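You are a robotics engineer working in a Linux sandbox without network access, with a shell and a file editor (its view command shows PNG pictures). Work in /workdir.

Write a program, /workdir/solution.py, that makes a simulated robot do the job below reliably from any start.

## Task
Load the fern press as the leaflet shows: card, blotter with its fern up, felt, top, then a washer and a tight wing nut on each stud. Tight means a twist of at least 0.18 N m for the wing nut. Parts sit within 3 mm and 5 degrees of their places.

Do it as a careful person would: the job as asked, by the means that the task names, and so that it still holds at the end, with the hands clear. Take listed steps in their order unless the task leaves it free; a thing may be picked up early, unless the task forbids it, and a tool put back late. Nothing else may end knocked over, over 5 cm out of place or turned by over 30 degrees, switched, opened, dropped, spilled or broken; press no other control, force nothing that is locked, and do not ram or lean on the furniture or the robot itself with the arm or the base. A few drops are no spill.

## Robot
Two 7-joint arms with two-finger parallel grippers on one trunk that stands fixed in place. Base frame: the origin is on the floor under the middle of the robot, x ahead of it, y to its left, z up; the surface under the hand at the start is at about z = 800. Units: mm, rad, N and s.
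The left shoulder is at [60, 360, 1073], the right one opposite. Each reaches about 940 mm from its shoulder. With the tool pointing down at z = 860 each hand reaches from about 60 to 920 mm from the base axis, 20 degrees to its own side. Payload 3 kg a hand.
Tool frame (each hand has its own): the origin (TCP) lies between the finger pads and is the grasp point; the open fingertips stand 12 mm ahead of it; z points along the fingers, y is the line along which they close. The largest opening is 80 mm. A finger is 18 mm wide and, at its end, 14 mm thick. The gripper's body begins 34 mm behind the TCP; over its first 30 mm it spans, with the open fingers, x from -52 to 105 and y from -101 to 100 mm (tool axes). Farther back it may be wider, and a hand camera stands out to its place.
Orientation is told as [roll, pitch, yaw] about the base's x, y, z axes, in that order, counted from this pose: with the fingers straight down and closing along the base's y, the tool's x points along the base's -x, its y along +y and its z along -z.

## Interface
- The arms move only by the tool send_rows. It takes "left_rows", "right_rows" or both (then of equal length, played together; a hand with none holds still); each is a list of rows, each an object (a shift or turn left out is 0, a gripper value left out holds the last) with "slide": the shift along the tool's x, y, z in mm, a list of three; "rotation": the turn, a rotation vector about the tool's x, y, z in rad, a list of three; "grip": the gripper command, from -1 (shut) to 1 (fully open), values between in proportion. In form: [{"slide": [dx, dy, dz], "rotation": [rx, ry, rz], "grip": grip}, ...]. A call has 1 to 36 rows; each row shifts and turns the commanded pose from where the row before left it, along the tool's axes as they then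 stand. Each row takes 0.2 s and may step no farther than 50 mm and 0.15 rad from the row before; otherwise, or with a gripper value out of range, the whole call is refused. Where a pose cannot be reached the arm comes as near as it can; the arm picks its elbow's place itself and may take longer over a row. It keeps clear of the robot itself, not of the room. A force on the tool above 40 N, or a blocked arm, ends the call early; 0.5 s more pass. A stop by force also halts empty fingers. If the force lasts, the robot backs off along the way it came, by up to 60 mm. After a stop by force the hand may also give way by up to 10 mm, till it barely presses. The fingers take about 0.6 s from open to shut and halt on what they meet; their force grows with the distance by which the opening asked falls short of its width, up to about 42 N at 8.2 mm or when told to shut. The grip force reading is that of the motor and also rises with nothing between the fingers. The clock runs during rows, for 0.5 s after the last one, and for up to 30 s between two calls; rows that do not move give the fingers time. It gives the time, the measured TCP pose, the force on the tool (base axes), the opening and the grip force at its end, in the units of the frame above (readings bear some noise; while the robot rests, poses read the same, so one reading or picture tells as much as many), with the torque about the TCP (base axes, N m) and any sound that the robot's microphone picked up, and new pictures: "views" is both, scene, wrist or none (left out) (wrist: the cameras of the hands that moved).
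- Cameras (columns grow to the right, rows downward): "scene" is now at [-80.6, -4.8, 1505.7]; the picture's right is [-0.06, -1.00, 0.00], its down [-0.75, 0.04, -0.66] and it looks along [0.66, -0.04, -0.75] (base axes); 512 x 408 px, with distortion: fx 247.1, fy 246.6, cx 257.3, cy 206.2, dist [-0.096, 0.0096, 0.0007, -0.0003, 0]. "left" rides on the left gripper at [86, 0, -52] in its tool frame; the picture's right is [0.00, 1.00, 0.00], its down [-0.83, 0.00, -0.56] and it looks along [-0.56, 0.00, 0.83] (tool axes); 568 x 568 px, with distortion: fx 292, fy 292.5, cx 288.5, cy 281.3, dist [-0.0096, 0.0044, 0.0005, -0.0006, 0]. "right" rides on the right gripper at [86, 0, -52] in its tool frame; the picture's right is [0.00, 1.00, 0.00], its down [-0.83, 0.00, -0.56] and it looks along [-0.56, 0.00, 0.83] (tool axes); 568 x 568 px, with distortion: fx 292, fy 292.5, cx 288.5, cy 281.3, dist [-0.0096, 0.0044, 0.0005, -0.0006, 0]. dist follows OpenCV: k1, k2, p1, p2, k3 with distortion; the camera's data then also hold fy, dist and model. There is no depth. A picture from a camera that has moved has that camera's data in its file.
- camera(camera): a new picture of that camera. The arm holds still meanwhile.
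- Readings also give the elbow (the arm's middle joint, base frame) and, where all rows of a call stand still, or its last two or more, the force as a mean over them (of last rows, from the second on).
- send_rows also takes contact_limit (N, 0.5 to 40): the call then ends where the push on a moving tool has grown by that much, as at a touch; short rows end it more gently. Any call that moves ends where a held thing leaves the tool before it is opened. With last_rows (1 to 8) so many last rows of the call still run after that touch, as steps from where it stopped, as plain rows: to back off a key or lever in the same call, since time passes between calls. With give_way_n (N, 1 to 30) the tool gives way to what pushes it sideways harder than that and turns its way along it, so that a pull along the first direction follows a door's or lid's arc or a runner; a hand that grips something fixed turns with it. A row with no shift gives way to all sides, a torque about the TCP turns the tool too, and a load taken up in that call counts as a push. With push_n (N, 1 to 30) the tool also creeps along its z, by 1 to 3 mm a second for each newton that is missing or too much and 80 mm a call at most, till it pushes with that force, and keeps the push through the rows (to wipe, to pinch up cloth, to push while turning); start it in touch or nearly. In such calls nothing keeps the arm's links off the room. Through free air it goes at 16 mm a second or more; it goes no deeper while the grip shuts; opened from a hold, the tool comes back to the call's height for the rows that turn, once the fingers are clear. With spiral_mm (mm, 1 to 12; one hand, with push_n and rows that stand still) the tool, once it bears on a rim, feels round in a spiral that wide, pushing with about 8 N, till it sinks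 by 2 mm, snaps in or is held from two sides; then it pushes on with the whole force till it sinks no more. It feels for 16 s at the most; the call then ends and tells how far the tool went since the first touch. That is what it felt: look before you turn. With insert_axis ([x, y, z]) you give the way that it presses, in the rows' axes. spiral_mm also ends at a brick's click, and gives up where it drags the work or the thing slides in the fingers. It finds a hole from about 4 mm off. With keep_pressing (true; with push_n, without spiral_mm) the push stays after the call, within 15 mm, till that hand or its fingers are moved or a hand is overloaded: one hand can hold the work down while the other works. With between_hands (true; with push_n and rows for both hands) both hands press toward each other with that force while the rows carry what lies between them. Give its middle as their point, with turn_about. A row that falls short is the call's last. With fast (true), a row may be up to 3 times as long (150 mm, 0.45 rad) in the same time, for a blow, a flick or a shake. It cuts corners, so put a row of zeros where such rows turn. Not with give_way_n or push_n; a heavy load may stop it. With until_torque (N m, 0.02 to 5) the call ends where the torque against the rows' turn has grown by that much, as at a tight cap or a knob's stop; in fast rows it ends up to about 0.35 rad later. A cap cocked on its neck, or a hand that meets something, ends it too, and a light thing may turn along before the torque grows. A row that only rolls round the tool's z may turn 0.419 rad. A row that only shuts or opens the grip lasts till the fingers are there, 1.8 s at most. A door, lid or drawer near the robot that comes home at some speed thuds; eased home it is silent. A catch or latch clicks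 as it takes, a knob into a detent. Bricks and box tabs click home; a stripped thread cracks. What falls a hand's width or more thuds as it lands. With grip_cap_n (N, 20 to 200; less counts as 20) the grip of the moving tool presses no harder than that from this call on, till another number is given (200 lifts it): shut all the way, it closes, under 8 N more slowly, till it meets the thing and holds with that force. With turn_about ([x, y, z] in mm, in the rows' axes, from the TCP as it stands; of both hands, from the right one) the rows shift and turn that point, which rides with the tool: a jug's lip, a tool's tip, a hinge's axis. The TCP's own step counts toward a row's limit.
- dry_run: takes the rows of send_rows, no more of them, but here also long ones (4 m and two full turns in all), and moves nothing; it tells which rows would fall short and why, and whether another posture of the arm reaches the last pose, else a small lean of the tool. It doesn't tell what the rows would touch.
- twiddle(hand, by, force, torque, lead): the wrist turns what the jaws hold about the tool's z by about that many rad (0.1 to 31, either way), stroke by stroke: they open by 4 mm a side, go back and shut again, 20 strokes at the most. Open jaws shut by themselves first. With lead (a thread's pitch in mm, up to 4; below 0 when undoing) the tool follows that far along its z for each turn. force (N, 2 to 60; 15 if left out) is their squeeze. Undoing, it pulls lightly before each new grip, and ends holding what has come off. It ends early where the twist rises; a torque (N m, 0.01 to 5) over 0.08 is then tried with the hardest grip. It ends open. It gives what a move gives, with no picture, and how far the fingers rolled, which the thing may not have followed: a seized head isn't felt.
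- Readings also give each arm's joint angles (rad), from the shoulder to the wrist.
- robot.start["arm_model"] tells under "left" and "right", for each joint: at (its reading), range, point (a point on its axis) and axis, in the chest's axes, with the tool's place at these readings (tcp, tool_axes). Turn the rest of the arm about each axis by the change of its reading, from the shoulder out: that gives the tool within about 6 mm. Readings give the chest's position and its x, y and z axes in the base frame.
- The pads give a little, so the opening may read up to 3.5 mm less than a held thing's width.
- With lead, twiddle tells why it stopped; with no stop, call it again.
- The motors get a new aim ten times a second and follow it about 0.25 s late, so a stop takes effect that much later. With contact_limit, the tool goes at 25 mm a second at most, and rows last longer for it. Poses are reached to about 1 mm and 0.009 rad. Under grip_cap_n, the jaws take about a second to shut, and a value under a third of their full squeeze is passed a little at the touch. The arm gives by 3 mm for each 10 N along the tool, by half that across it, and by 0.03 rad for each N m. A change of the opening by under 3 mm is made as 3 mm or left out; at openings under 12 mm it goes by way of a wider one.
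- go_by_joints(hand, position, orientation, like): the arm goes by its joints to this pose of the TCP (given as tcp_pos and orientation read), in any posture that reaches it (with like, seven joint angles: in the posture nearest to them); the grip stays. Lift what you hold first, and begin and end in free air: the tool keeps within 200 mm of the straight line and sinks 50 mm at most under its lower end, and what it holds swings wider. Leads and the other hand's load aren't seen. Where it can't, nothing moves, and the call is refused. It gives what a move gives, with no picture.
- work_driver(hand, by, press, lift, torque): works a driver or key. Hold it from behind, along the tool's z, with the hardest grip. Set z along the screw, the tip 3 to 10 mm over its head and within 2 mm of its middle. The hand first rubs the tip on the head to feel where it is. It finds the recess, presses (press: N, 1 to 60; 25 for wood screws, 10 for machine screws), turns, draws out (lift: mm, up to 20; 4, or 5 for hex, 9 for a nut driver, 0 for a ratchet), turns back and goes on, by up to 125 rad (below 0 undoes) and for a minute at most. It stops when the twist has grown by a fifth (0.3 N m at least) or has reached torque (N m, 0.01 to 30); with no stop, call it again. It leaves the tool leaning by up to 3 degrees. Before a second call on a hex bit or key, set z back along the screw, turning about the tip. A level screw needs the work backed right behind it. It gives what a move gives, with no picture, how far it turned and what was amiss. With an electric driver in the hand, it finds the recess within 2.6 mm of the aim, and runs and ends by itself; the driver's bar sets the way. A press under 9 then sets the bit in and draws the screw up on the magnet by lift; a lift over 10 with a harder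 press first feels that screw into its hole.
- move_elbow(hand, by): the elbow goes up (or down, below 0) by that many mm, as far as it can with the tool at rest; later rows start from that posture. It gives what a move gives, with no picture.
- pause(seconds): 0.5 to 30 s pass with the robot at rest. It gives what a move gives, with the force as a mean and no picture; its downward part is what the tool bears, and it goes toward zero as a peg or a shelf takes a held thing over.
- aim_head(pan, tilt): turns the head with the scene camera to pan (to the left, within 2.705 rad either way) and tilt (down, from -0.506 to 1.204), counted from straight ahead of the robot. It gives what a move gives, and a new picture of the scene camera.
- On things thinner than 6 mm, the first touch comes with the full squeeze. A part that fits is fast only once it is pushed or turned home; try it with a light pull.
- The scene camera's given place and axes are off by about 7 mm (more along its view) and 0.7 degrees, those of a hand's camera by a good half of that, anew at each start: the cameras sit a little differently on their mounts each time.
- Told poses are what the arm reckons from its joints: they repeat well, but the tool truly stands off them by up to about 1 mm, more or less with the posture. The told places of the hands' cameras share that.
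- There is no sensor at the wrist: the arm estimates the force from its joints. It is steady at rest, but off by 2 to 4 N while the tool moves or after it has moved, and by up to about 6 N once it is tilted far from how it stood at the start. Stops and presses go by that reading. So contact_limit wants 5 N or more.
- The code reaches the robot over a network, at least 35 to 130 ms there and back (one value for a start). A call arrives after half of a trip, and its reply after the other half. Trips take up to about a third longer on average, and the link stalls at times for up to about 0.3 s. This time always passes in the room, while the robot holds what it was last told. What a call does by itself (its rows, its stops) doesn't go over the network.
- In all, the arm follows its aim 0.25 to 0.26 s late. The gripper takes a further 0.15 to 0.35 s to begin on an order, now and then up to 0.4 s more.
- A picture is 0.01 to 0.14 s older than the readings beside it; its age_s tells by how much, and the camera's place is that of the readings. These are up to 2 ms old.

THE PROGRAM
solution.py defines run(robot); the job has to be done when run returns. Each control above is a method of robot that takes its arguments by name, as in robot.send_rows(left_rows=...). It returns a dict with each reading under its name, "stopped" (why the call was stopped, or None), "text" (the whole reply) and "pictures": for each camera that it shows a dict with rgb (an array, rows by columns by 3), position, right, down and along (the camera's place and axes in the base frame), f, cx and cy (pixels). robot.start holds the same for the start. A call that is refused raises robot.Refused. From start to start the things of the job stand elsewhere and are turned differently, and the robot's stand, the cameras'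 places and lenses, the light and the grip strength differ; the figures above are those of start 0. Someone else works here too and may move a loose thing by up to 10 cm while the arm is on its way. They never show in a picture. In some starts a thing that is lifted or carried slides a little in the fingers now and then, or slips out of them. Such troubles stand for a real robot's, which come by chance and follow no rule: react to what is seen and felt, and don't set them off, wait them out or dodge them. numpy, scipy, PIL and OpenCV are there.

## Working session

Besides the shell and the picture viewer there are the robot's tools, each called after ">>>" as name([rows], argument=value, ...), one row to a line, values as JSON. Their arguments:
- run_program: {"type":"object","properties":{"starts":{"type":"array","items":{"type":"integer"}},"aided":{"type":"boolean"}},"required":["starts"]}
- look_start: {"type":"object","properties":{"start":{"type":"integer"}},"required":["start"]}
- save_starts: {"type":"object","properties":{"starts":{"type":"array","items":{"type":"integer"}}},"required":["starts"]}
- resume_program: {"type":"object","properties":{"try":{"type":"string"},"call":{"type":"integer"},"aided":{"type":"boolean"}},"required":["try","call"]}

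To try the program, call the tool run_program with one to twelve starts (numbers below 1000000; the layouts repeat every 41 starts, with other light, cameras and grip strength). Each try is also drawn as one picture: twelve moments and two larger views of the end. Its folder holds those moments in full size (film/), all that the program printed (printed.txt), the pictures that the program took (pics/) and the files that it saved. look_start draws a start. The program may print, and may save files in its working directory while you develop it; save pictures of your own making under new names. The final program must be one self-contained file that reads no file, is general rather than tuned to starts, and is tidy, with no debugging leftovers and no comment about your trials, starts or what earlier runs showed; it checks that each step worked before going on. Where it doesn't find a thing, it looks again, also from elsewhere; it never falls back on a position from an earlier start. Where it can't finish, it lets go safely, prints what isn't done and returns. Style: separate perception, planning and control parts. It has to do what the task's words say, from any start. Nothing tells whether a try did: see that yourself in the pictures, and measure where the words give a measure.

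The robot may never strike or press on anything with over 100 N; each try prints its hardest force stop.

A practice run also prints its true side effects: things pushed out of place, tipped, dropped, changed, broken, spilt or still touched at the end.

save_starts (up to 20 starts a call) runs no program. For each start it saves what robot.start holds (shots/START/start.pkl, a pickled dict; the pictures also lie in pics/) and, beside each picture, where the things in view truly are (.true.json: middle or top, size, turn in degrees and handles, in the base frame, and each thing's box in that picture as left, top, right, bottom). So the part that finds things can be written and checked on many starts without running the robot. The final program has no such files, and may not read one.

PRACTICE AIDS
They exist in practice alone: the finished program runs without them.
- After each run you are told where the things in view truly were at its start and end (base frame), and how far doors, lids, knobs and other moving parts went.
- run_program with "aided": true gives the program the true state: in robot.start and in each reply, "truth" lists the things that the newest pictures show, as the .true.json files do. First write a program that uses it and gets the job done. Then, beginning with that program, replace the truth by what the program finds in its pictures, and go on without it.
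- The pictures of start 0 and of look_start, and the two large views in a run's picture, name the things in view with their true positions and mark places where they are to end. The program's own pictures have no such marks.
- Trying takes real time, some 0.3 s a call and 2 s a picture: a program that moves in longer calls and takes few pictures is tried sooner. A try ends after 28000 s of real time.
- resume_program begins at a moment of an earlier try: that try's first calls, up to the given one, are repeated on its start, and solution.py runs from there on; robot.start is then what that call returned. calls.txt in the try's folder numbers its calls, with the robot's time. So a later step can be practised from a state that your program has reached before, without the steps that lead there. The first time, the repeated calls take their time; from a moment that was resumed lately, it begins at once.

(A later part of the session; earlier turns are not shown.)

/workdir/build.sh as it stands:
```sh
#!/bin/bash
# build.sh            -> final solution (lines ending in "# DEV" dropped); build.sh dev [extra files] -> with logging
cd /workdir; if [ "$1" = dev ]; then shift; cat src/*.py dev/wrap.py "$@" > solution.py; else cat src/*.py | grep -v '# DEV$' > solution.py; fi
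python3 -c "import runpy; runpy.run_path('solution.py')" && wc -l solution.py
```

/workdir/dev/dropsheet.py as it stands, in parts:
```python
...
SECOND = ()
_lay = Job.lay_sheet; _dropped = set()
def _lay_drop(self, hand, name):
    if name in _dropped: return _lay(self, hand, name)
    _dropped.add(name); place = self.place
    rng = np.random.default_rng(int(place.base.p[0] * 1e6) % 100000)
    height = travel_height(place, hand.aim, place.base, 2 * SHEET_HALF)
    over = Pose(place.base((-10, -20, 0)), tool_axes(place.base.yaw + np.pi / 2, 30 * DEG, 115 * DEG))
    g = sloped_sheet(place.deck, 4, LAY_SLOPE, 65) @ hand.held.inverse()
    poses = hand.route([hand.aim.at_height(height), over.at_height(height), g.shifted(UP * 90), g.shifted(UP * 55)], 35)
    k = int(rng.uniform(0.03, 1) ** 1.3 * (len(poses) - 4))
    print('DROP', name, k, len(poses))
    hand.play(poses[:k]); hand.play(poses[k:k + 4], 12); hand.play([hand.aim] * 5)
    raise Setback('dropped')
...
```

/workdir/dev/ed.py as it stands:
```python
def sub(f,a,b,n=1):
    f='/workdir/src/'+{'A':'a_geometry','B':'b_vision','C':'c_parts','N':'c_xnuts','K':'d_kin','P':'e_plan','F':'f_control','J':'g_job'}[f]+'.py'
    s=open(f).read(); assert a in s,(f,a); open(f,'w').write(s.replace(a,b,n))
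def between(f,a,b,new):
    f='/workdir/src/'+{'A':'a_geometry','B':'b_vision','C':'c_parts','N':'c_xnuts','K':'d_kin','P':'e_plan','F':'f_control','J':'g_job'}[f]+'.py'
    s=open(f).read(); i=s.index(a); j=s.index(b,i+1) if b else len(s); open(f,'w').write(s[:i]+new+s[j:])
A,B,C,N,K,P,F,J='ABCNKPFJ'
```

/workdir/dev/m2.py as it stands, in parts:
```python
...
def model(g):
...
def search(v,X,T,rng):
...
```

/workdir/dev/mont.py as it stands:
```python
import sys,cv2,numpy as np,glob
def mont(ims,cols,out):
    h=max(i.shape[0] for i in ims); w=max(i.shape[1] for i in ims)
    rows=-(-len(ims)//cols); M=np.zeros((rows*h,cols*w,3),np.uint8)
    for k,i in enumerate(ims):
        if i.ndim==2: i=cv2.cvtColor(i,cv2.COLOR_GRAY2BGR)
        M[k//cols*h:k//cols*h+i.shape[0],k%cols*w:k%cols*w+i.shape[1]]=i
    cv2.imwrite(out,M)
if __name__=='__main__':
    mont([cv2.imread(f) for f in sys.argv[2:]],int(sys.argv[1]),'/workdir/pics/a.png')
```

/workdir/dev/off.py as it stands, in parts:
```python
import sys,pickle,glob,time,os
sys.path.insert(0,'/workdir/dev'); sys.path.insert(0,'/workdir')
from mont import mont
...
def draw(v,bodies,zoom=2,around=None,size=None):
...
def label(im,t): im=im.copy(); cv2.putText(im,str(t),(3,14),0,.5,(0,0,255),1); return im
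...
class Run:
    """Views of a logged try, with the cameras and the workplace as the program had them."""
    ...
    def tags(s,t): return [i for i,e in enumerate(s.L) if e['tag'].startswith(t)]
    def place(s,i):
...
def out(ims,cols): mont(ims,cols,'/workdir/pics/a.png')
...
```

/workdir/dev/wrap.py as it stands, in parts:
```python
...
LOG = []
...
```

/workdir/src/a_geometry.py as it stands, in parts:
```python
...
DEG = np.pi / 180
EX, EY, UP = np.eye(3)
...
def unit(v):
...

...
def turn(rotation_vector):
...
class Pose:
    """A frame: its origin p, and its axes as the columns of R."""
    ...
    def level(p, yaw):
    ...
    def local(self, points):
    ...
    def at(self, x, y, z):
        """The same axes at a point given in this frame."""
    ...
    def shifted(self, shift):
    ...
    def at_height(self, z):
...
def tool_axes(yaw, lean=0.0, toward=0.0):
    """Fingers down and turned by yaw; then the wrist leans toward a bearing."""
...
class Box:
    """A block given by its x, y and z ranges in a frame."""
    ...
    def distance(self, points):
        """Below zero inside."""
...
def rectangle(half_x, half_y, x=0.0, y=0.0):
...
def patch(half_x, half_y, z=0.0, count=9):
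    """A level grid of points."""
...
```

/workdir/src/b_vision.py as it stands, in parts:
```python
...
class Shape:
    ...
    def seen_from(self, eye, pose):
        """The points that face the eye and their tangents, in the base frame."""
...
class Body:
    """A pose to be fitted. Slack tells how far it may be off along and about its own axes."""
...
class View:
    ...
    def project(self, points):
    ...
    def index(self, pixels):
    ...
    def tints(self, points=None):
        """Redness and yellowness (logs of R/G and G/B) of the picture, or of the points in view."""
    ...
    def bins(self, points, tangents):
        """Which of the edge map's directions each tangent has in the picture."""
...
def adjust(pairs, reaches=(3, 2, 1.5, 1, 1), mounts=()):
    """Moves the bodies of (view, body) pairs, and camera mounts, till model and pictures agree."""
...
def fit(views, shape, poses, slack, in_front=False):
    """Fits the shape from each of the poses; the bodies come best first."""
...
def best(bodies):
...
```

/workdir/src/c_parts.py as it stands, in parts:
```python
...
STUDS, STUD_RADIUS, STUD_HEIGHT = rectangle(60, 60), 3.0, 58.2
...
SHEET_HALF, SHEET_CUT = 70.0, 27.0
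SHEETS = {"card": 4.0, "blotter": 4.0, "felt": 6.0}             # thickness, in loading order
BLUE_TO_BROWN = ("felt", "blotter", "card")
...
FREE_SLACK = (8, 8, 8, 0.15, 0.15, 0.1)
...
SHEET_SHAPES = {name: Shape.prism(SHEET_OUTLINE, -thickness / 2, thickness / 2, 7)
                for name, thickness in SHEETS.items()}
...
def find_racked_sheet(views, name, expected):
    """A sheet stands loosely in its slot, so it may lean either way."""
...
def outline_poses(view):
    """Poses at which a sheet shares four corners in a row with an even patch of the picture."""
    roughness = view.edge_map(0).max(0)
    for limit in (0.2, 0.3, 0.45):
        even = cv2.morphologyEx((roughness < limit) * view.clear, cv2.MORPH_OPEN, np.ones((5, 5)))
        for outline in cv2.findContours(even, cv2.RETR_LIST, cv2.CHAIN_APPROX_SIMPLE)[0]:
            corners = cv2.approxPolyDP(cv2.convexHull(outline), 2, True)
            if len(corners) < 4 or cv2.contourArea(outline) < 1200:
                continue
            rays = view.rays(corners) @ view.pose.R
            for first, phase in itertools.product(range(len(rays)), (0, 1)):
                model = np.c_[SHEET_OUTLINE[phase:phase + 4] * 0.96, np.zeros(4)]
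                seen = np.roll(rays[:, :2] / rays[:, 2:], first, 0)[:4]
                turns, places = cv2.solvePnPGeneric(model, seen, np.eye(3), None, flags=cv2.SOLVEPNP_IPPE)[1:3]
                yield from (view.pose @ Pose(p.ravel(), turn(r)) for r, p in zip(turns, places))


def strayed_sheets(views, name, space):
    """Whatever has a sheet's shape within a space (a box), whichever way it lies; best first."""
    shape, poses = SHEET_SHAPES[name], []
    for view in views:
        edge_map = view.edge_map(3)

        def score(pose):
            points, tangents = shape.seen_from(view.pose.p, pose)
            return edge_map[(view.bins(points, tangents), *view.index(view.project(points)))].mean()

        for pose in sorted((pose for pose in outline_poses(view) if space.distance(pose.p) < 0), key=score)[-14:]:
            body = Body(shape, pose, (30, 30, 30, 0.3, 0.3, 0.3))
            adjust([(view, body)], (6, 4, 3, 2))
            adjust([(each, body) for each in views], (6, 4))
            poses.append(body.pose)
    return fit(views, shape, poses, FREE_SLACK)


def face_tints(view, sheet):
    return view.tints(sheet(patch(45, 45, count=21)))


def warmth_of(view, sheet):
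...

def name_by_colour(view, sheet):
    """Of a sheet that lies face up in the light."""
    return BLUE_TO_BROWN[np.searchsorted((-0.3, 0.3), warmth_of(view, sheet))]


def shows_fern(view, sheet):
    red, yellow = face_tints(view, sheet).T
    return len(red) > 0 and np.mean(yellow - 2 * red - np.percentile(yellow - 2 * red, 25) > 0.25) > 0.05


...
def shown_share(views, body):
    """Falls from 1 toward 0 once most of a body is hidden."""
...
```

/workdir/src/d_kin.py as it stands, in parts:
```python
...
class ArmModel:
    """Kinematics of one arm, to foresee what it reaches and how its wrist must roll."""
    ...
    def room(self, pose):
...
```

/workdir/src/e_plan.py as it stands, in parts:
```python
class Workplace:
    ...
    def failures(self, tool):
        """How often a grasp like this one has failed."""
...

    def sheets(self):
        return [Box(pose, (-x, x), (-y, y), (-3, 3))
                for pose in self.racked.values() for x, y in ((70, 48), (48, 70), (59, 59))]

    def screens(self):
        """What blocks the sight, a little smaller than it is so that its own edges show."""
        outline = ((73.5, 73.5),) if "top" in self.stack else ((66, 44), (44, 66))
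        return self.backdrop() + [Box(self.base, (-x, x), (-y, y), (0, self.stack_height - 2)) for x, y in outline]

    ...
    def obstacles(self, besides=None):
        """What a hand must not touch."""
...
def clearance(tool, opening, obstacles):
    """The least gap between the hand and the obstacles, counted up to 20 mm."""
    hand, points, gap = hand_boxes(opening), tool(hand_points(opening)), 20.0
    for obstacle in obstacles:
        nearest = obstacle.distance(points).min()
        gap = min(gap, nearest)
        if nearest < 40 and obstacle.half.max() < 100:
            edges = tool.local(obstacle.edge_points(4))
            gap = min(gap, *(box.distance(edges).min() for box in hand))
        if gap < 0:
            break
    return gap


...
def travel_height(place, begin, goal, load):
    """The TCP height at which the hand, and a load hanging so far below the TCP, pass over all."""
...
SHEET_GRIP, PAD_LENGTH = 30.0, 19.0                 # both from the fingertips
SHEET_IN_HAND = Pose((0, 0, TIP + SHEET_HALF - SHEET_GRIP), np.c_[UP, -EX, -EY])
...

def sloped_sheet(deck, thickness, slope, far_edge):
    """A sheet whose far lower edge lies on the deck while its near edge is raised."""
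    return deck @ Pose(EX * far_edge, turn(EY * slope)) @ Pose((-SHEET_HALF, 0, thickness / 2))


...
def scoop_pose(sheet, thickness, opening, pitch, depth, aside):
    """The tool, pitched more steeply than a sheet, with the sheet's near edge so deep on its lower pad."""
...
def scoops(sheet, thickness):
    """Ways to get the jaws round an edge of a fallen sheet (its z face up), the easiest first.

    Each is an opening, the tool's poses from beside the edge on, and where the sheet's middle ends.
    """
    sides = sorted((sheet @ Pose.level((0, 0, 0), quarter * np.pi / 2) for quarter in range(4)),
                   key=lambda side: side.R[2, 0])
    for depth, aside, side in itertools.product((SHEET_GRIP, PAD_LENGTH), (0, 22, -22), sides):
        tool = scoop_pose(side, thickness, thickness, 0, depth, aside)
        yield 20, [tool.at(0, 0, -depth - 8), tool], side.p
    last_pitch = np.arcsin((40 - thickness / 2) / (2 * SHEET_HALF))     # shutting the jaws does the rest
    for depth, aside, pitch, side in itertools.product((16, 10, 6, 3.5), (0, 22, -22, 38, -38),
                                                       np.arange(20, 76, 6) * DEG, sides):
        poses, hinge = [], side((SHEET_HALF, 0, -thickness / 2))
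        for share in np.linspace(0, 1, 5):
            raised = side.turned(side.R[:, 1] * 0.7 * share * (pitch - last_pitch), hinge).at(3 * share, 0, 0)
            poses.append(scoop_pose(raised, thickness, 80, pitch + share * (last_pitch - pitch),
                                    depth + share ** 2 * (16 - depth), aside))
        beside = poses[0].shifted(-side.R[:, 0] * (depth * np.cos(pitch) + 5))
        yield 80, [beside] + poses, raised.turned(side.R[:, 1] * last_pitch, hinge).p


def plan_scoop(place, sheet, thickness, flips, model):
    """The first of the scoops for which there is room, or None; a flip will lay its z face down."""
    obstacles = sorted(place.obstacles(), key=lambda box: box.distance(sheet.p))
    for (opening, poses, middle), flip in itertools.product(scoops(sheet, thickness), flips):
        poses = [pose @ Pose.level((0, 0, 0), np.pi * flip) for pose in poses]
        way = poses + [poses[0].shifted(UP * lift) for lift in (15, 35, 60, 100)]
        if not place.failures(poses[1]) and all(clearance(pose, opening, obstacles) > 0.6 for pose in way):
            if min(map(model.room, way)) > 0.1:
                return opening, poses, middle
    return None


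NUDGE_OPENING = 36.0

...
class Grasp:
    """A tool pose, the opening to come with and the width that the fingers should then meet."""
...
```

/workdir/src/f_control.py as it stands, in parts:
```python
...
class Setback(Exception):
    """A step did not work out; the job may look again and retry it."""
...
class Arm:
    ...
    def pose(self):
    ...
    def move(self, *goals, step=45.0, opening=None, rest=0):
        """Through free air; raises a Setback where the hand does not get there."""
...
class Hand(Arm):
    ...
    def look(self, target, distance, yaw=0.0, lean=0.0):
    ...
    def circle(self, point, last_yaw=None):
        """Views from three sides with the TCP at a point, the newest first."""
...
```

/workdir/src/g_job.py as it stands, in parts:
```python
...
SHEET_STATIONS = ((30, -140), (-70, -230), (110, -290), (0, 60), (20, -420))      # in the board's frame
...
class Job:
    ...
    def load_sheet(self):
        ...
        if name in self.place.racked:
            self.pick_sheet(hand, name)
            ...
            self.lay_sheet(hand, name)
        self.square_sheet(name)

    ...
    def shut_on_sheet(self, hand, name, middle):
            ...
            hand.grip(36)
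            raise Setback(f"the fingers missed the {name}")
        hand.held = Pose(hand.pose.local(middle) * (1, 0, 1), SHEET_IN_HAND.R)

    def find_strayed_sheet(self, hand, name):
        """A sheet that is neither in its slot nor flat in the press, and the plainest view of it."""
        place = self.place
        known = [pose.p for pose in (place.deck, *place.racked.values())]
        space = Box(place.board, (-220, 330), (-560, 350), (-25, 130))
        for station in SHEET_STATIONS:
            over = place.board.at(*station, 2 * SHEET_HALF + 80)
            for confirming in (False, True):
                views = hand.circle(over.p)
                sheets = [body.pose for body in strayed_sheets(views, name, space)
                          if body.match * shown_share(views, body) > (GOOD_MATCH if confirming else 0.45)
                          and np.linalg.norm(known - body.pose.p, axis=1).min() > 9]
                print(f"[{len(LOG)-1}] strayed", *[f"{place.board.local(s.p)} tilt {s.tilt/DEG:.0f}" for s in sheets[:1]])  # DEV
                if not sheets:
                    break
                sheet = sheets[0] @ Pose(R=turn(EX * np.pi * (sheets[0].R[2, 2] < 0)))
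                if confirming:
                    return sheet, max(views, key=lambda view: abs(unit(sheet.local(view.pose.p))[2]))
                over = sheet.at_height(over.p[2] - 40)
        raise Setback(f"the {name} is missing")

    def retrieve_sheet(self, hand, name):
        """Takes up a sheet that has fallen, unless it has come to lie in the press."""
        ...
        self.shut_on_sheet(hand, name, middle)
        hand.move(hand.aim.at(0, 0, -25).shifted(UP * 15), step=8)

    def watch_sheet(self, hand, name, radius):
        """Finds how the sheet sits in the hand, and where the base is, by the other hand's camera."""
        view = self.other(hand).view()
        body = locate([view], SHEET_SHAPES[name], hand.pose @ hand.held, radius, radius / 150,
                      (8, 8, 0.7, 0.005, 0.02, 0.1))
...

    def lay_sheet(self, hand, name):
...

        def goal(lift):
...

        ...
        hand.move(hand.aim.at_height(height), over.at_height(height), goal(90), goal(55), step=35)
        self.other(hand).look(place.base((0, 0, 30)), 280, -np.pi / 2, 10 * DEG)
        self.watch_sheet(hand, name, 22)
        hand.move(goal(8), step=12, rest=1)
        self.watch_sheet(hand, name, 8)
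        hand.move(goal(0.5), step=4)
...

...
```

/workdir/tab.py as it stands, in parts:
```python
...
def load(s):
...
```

View /workdir/pics/a.png

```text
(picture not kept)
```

```bash
cd /workdir
cat > dev/s3.py <<'E'
from off import *
def st(v,d):
    t=v.tints(d(patch(45,45,count=21))); c=v.tints(np.vstack([r.place(i).base(patch(3,3,16,3)+(x,y,0)) for x,y in rectangle(69,69)]))
    m=np.median(t,0); return *(m-np.median(c,0)), t[:,0].std(), m[0]-.5*m[1]
A=[];B=[]
for f in sorted(glob.glob('runs/02[89]_*')):
    r=Run(f[5:]); i=r.tags('square_sheet')[0]; A.append(st(r[i],r.place(i).deck)); B.append(st(r[7],r.place(i).deck))
for v in A,B: print(np.min(v,0).round(3).tolist(),np.max(v,0).round(3).tolist())
r=Run('030_start8'); p=r.place(17); V=[r[i] for i in (17,16,15)]
for v in V: v.screens+=p.sheets()
B=strayed_sheets(V,'card',Box(p.board,(-220,300),(-500,350),(-25,110)))
for b in B[:5]: print(f'{b.match:.2f} {shown_share(V,b):.2f}',p.board.local(b.pose.p),round(b.pose.tilt/DEG))
out([draw(v,B[:1],.7)[:300] for v in V],3)
E
python3 dev/s3.py
```

```text
[-0.12, 0.057, 0.004, -0.055] [-0.066, 0.163, 0.011, 0.02]
[-0.027, 0.074, 0.041, -0.0] [0.023, 0.155, 0.052, 0.11]
0.80 0.27 [   4.55 -214.61   69.96] 90
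0.77 0.51 [   0.69 -214.5    69.99] 86
0.64 0.44 [ -96.69 -334.88   72.25] 48
0.50 0.56 [ -95.97 -306.8    71.74] 58
0.45 0.59 [ 76.14 167.34 102.03] 85
```

View /workdir/pics/a.png

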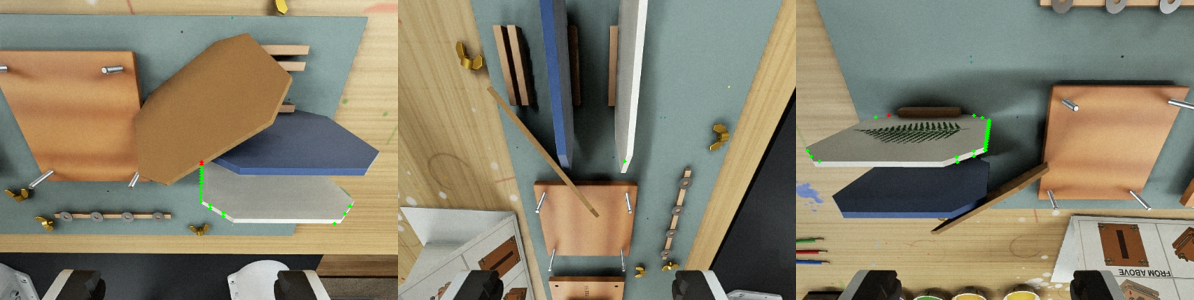

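```bash
cd /workdir && python3 - <<'E'
import sys; sys.path.insert(0,'/workdir/dev')
from ed import *
between(C,'def strayed_sheets','def face_tints','''def fit_strayed_sheet(views, name, possible):
    """The best fit of a sheet, whichever way it lies, among the poses that pass a test; or None."""
    shape, bodies = SHEET_SHAPES[name], []
    for view in views:
        edge_map = view.edge_map(3)

        def score(pose):
            points, tangents = shape.seen_from(view.pose.p, pose)
            return edge_map[(view.bins(points, tangents), *view.index(view.project(points)))].mean()

        for pose in sorted(filter(possible, outline_poses(view)), key=score)[-30:]:
            body = Body(shape, pose, (30, 30, 30, 0.3, 0.3, 0.3))
            adjust([(view, body)], (6, 4, 3, 2))
            adjust([(each, body) for each in views], (6, 4))
            bodies += fit(views, shape, [body.pose], FREE_SLACK)
    for _ in range(2):
        for body in bodies:
            body.match *= shown_share(views, body) * possible(body.pose)
        if not bodies:
            return None
        found = best(bodies)
        bodies = fit(views, shape, [found.pose.at(0, 0, z) for z in range(-6, 7, 2)], FREE_SLACK)
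    return found


''')
between(C,'def name_by_colour','def shows_fern','''def name_by_colour(view, sheet):
    """Of a sheet that lies face up in the light; None for wood, which is as brown as the card but streaky."""
    name = BLUE_TO_BROWN[np.searchsorted((-0.3, 0.3), warmth_of(view, sheet))]
    return None if name == "card" and face_tints(view, sheet)[:, 0].std() > 0.025 else name


''')
sub(P,'''    def sheets(self):
        return [Box(pose, (-x, x), (-y, y), (-3, 3))''','''    def sheets(self):
        return [Box(pose, (-x, x), (-y, y), (-3, 3))''')
between(P,'''    for depth, aside, side in itertools.product((SHEET_GRIP''','''        poses, hinge''','''    asides = (0, 22, -22, 38, -38)
    for depth, aside, side in itertools.product((SHEET_GRIP, PAD_LENGTH, 12), asides, sides):
        tool = scoop_pose(side, thickness, thickness, 0, depth, aside)
        yield 18, [tool.at(0, 0, -depth - 8), tool], side.p
    last_pitch = np.arcsin((40 - thickness / 2) / (2 * SHEET_HALF))     # shutting the jaws does the rest
    choices = itertools.product(np.arange(20, 66, 5) * DEG, (16, 10, 6, 3), asides, sides)
    for pitch, depth, aside, side in sorted(choices, key=lambda c: c[0] / DEG - 1.5 * c[1] + 0.4 * abs(c[2])):
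        if abs(side.R[2, 1]) > 0.5 or pitch - np.arcsin(side.R[2, 0]) > 68 * DEG:
            continue
''')
sub(J,'''            raise Setback(f"the fingers missed the {name}")
        hand.held = Pose(hand.pose.local(middle) * (1, 0, 1), SHEET_IN_HAND.R)
''','''            raise Setback(f"the fingers missed the {name}")
        hand.held = Pose(hand.pose.local(middle) * (1, 0, 1), SHEET_IN_HAND.R)
        hand.source = Grasp(hand.aim, SHEETS[name], 18)
''')
between(J,'''        known = [pose.p for pose in (place.deck''','''        raise Setback(f"the {name} is missing")''','''        for station in SHEET_STATIONS:
            over = place.board.at(*station, 2 * SHEET_HALF + 80)
            for least in (0.45, 0.65):
                views = hand.circle(over.p)
                for other, expected in place.racked.items():
                    place.racked[other] = find_racked_sheet(views, other, expected).pose
                for view in views:
                    view.screens += place.sheets()
                body = fit_strayed_sheet(views, name, place.may_be_strayed_sheet)
                print(f"[{len(LOG)-1}] strayed {body.match:.2f} {place.board.local(body.pose.p)} tilt {body.pose.tilt/DEG:.0f}")  # DEV
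                if body is None or body.match < least:
                    break
                over = body.pose.at_height(over.p[2] - 40)
            else:
                sheet = body.pose @ Pose(R=turn(EX * np.pi * (body.pose.R[2, 2] < 0)))
                return sheet, max(views, key=lambda view: abs(unit(sheet.local(view.pose.p))[2]))
''')
sub(P,'''    def screens(self):''','''    def may_be_strayed_sheet(self, pose):
        return (Box(self.board, (-220, 330), (-560, 350), (-25, 150)).distance(pose.p) < 0
                and all(np.linalg.norm(pose.p - known.p) > 9 for known in (self.deck, *self.racked.values())))

    def screens(self):''')
sub(J,'''        hand.move(hand.aim.at(0, 0, -25).shifted(UP * 15), step=8)
''','''        hand.move(hand.aim.at(0, 0, -25).shifted(UP * 15), step=8)
        hand.move(hand.aim.at_height(place.board.p[2] + 4 * SHEET_HALF + 25))
''')
between(J,'''        height = travel_height(place, hand.aim, place.base, 2 * SHEET_HALF)''','''        self.other(hand).look(place.base((0, 0, 30))''','''        hand.move(*sheet_way(place, hand.aim), goal(90), goal(55), step=35)
''')
sub(P,'''def sloped_sheet(''','''def sheet_way(place, tool):
    """Carries a hanging sheet edgewise out of the rack, and low over the studs to the press."""
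    raised = tool.at_height(max(tool.p[2], place.base.p[2] + STUD_HEIGHT + 2 * SHEET_HALF + 8))
    x, _, z = place.base.local(raised.p)
    # Leaning sideways first keeps the wrist away from its straight posture.
    leaning = tool_axes(place.base.yaw + np.pi / 2, 30 * DEG, 115 * DEG)
    return [raised, Pose(place.base((x, -20, z)), tool.R), Pose(place.base((-10, 0, z)), leaning)]


def sloped_sheet(''')
sub(J,'def watch_sheet(self, hand, name, radius):','def watch_sheet(self, hand, name, radius, spin):')
sub(J,'hand.pose @ hand.held, radius, radius / 150,','hand.pose @ hand.held, radius, spin,')
sub(J,'self.watch_sheet(hand, name, 22)','self.watch_sheet(hand, name, 29, 30 * DEG)')
sub(J,'self.watch_sheet(hand, name, 8)','self.watch_sheet(hand, name, 14, 5 * DEG)')
s=open('dev/dropsheet.py').read()
s=s.replace("hand.aim.at_height(height), over.at_height(height), g","*sheet_way(place, hand.aim), g").replace("_dropped = set()","_dropped = []").replace("if name in _dropped:","if _dropped.count(name) >= 2:").replace("_dropped.add","_dropped.append")
s=s.replace("if _dropped.count(name) >= 2:","if name in _dropped:")
open('dev/dropsheet.py','w').write(s)
E
cat > dev/s6.py <<'E'
from off import *
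ims=[]
for a in sys.argv[1:]:
    n,i=a.split(':'); i=int(i); r=Run(n); p=r.place(i); V=[r[k] for k in (i,i-1,i-2)]; name=list(SHEETS)[len(p.stack)]; t=time.time(); p.failed_grasps=[]
    M=ArmModel(pickle.load(open('shots/0/start.pkl','rb')),'right')
    for o,e in p.racked.items(): b=find_racked_sheet(V,o,e); p.racked[o]=b.pose; print(' ',o,round(b.match,2),p.board.local(b.pose.p),end='')
    for v in V: v.screens+=p.sheets()
    b=fit_strayed_sheet(V,name,p.may_be_strayed_sheet); s=b.pose@Pose(R=turn(EX*np.pi*(b.pose.R[2,2]<0)))
    g=plan_scoop(p,s,SHEETS[name],(0,1),M)
    print('\n',a,f'{b.match:.2f}',p.board.local(s.p),round(s.tilt/DEG),g and (g[0],s.local(g[1][1].p),round(np.arcsin(-g[1][1].R[2,2])/DEG)),f'{time.time()-t:.0f}s')
    ims+=[label(draw(v,[b],.7,b.pose.p,(210,200)),a) for v in V[:2]]
out(ims,6)
E
python3 dev/s6.py 030_start8:17 030_start8:41 030_start11:25 030_start11:28 030_start26:23 030_start5:46 030_start5:67
```

```text
  felt 0.75 [  55.15 -214.74   70.  ]  blotter 0.86 [   5.04 -214.66   69.91]
 030_start8:17 0.47 [ 149.93 -171.08  118.41] 45 (18, array([-52., -22.,  -0.]), 5) 6s
  felt 0.49 [  54.04 -215.87   69.88]  blotter 0.47 [   5.99 -214.53   71.31]
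 030_start8:41 0.91 [  79.75 -138.38   65.  ] 66 None 6s
  felt 0.68 [  55.13 -214.97   69.6 ]  blotter 0.87 [   4.77 -214.82   69.6 ]
 030_start11:25 0.94 [  71.56 -189.12   68.63] 79 None 7s
  felt 0.58 [  55.05 -215.59   69.64]  blotter 0.74 [   4.54 -215.74   69.95]
 030_start11:28 0.89 [  71.46 -189.06   68.6 ] 79 None 8s
  felt 0.72 [  59.68 -215.87   70.06]  blotter 0.78 [   4.61 -216.24   69.95]
 030_start26:23 0.86 [  12.25 -369.2    -1.99] 3 None 7s
  felt 0.72 [  59.32 -214.86   69.45]
 030_start5:46 0.54 [ 49.38 -12.2   24.65] 4 (80, array([ 42.4 , -38.  ,  28.32]), 59) 8s

 030_start5:67 0.92 [  79.79 -186.96   22.87] 0 (80, array([-43.13,  22.  ,  26.7 ]), 45) 5s
```

```bash
cd /workdir && cat > dev/s3.py <<'E'
from off import *
M=ArmModel(pickle.load(open('shots/0/start.pkl','rb')),'right')
r=Run('030_start8'); p=r.place(41); V=[r[k] for k in (41,40,39)]
for v in V: v.screens+=p.sheets()
b=fit_strayed_sheet(V,'card',p.may_be_strayed_sheet); s=b.pose@Pose(R=turn(EX*np.pi*(b.pose.R[2,2]<0)))
print(s.R)
for k,(o,P,m) in enumerate(scoops(s,4)):
    if o==18 and k%4<2 and k//4 in (0,3,4,10,13,14): print(s.local(P[1].p),round(np.arcsin(-P[1].R[2,2])/DEG),[(round(clearance(P[1]@Pose.level((0,0,0),f),o,p.obstacles())),round(float(M.room(P[1]@Pose.level((0,0,0),f))),2)) for f in (0,np.pi)])
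v=r[17]; em=v.edge_map(3); sh=SHEET_SHAPES['card']
def score(pose):
    P,T=sh.seen_from(v.pose.p,pose); return em[(v.bins(P,T),*v.index(v.project(P)))].mean()
C=sorted(filter(p.may_be_strayed_sheet,outline_poses(v)),key=score)[::-1]
print(len(C),score(s),[(k,round(float(score(c)),2),round(np.linalg.norm(c.p-s.p))) for k,c in enumerate(C) if k<3 or np.linalg.norm(c.p-s.p)<30])
E
python3 dev/s3.py
```

```text
[[ 0.34 -0.55  0.76]
 [ 0.23  0.84  0.5 ]
 [-0.91  0.    0.41]]
[-52.   0.  -0.] 66 [(-2, 0.31), (-2, 0.31)]
[-0. 52.  0.] 0 [(-8, 0.88), (-29, 0.59)]
[-52.  38.  -0.] 66 [(-7, 0.27), (-7, 0.26)]
[38. 52.  0.] 0 [(-30, 0.91), (-30, 0.6)]
[-52. -38.  -0.] 66 [(-7, 0.36), (-7, 0.36)]
[-38.  52.   0.] 0 [(-6, 0.8), (-5, 0.57)]
[-70.  -0.  -0.] 66 [(-1, 0.27), (-1, 0.27)]
[-0. 70.  0.] 0 [(-8, 0.84), (-29, 0.58)]
[-70.  38.  -0.] 66 [(-1, 0.23), (-1, 0.23)]
[38. 70. -0.] 0 [(-30, 0.85), (-30, 0.59)]
[-70. -38.   0.] 66 [(-5, 0.32), (-5, 0.32)]
[-38.  70.  -0.] 0 [(-4, 0.82), (-5, 0.56)]
269 0.72165704 [(0, 0.63, 143), (1, 0.53, 249), (2, 0.53, 166), (44, 0.41, 29), (150, 0.33, 22), (220, 0.29, 29)]
```

```bash
cd /workdir && python3 - <<'E'
import sys; sys.path.insert(0,'/workdir/dev')
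from ed import *
sub(C,'''    for limit in (0.2, 0.3, 0.45):''','''    for limit, rounding in itertools.product((0.15, 0.22, 0.3, 0.45), (2, 4)):''')
sub(C,'cv2.convexHull(outline), 2, True)','cv2.convexHull(outline), rounding, True)')
sub(C,'def fit_strayed_sheet(views, name, possible):','def fit_strayed_sheet(views, name, possible):')
sub(P,'((70, 48), (48, 70), (59, 59))','((70, 43), (43, 70), (52, 61), (61, 52))')
sub(P,'asides = (0, 22, -22, 38, -38)','asides = (0, 15, -15, 28, -28, 38, -38)')
between(J,'''            over = place.board.at(*station''','''                body = fit_strayed_sheet''','''            over, views = place.board.at(*station, 2 * SHEET_HALF + 80), []
            for least in (0.45, 0.62):
                views = hand.circle(over.p) + views
                for other, expected in place.racked.items():
                    place.racked[other] = find_racked_sheet(views, other, expected).pose
                for view in views:
                    view.screens = place.screens() + place.sheets()
''')
s=open('dev/s6.py').read().replace("V=[r[k] for k in (i,i-1,i-2)]","V=[r[i-k] for k in range(6 if a[-1]=='+' else 3)]").replace("i=int(i)","i=int(i.strip('+'))").replace("; print(' ',o,round(b.match,2),p.board.local(b.pose.p),end='')","").replace("'\\n',a","a")
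open('dev/s6.py','w').write(s)
E
python3 dev/s6.py 030_start8:17 030_start8:23 030_start8:26 030_start8:41+ 030_start11:28+ 030_start26:17 030_start5:46+ 030_start5:67+
```

```text
030_start8:17 0.88 [  79.49 -138.63   64.26] 66 None 7s
030_start8:23 0.44 [ -21.21 -152.89   15.63] 87 (18, array([ 0., 63., -0.]), 67) 6s
030_start8:26 0.49 [  62.8  -124.62   50.52] 68 (18, array([-38., -63.,  -0.]), 68) 6s
030_start8:41+ 0.86 [  79.48 -138.29   64.87] 66 None 14s
030_start11:28+ 0.91 [  71.53 -189.13   68.66] 79 (18, array([-38., -70.,   0.]), 79) 16s
030_start26:17 0.39 [-91.26 -42.8   25.39] 50 (80, array([-0.  , 52.56, 34.22]), 62) 8s
030_start5:46+ 0.85 [   4.51 -212.6    69.8 ] 90 (18, array([52.,  0.,  0.]), 90) 16s
030_start5:67+ 0.90 [  79.72 -186.94   22.87] 0 (80, array([15.  , 43.13, 26.7 ]), 45) 16s
```

```bash
cd /workdir && python3 - <<'E'
import sys; sys.path.insert(0,'/workdir/dev')
from ed import *
between(P,'''def plan_scoop''','''NUDGE_OPENING =''','''def plan_scoop(place, sheet, thickness, flips, model):
    """The first scoop that is clear of all, else that only brushes something; a flip lays the z face down."""
    obstacles = sorted(place.obstacles(), key=lambda box: box.distance(sheet.p))
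    for gap, (opening, poses, middle), flip in itertools.product((0.6, -2), scoops(sheet, thickness), flips):
        poses = [pose @ Pose.level((0, 0, 0), np.pi * flip) for pose in poses]
        way = poses + [poses[0].shifted(UP * lift) for lift in (15, 35, 60, 100)]
        if not place.failures(poses[1]) and all(clearance(pose, opening, obstacles) > gap for pose in way):
            if min(map(model.room, way)) > 0.1:
                return opening, poses, middle
    return None


''')
sub(P,'''        if gap < 0:
            break''','''        if gap < -2:
            break''')
E
python3 dev/s6.py 030_start8:41+ 030_start26:23+; ./build.sh dev dev/dropsheet.py
```

```text
030_start8:41+ 0.86 [  79.48 -138.29   64.87] 66 (18, array([-70.,  38.,   0.]), 66) 16s
030_start26:23+ 0.79 [  12.2  -369.26   -2.03] 4 None 18s
2370 solution.py
```

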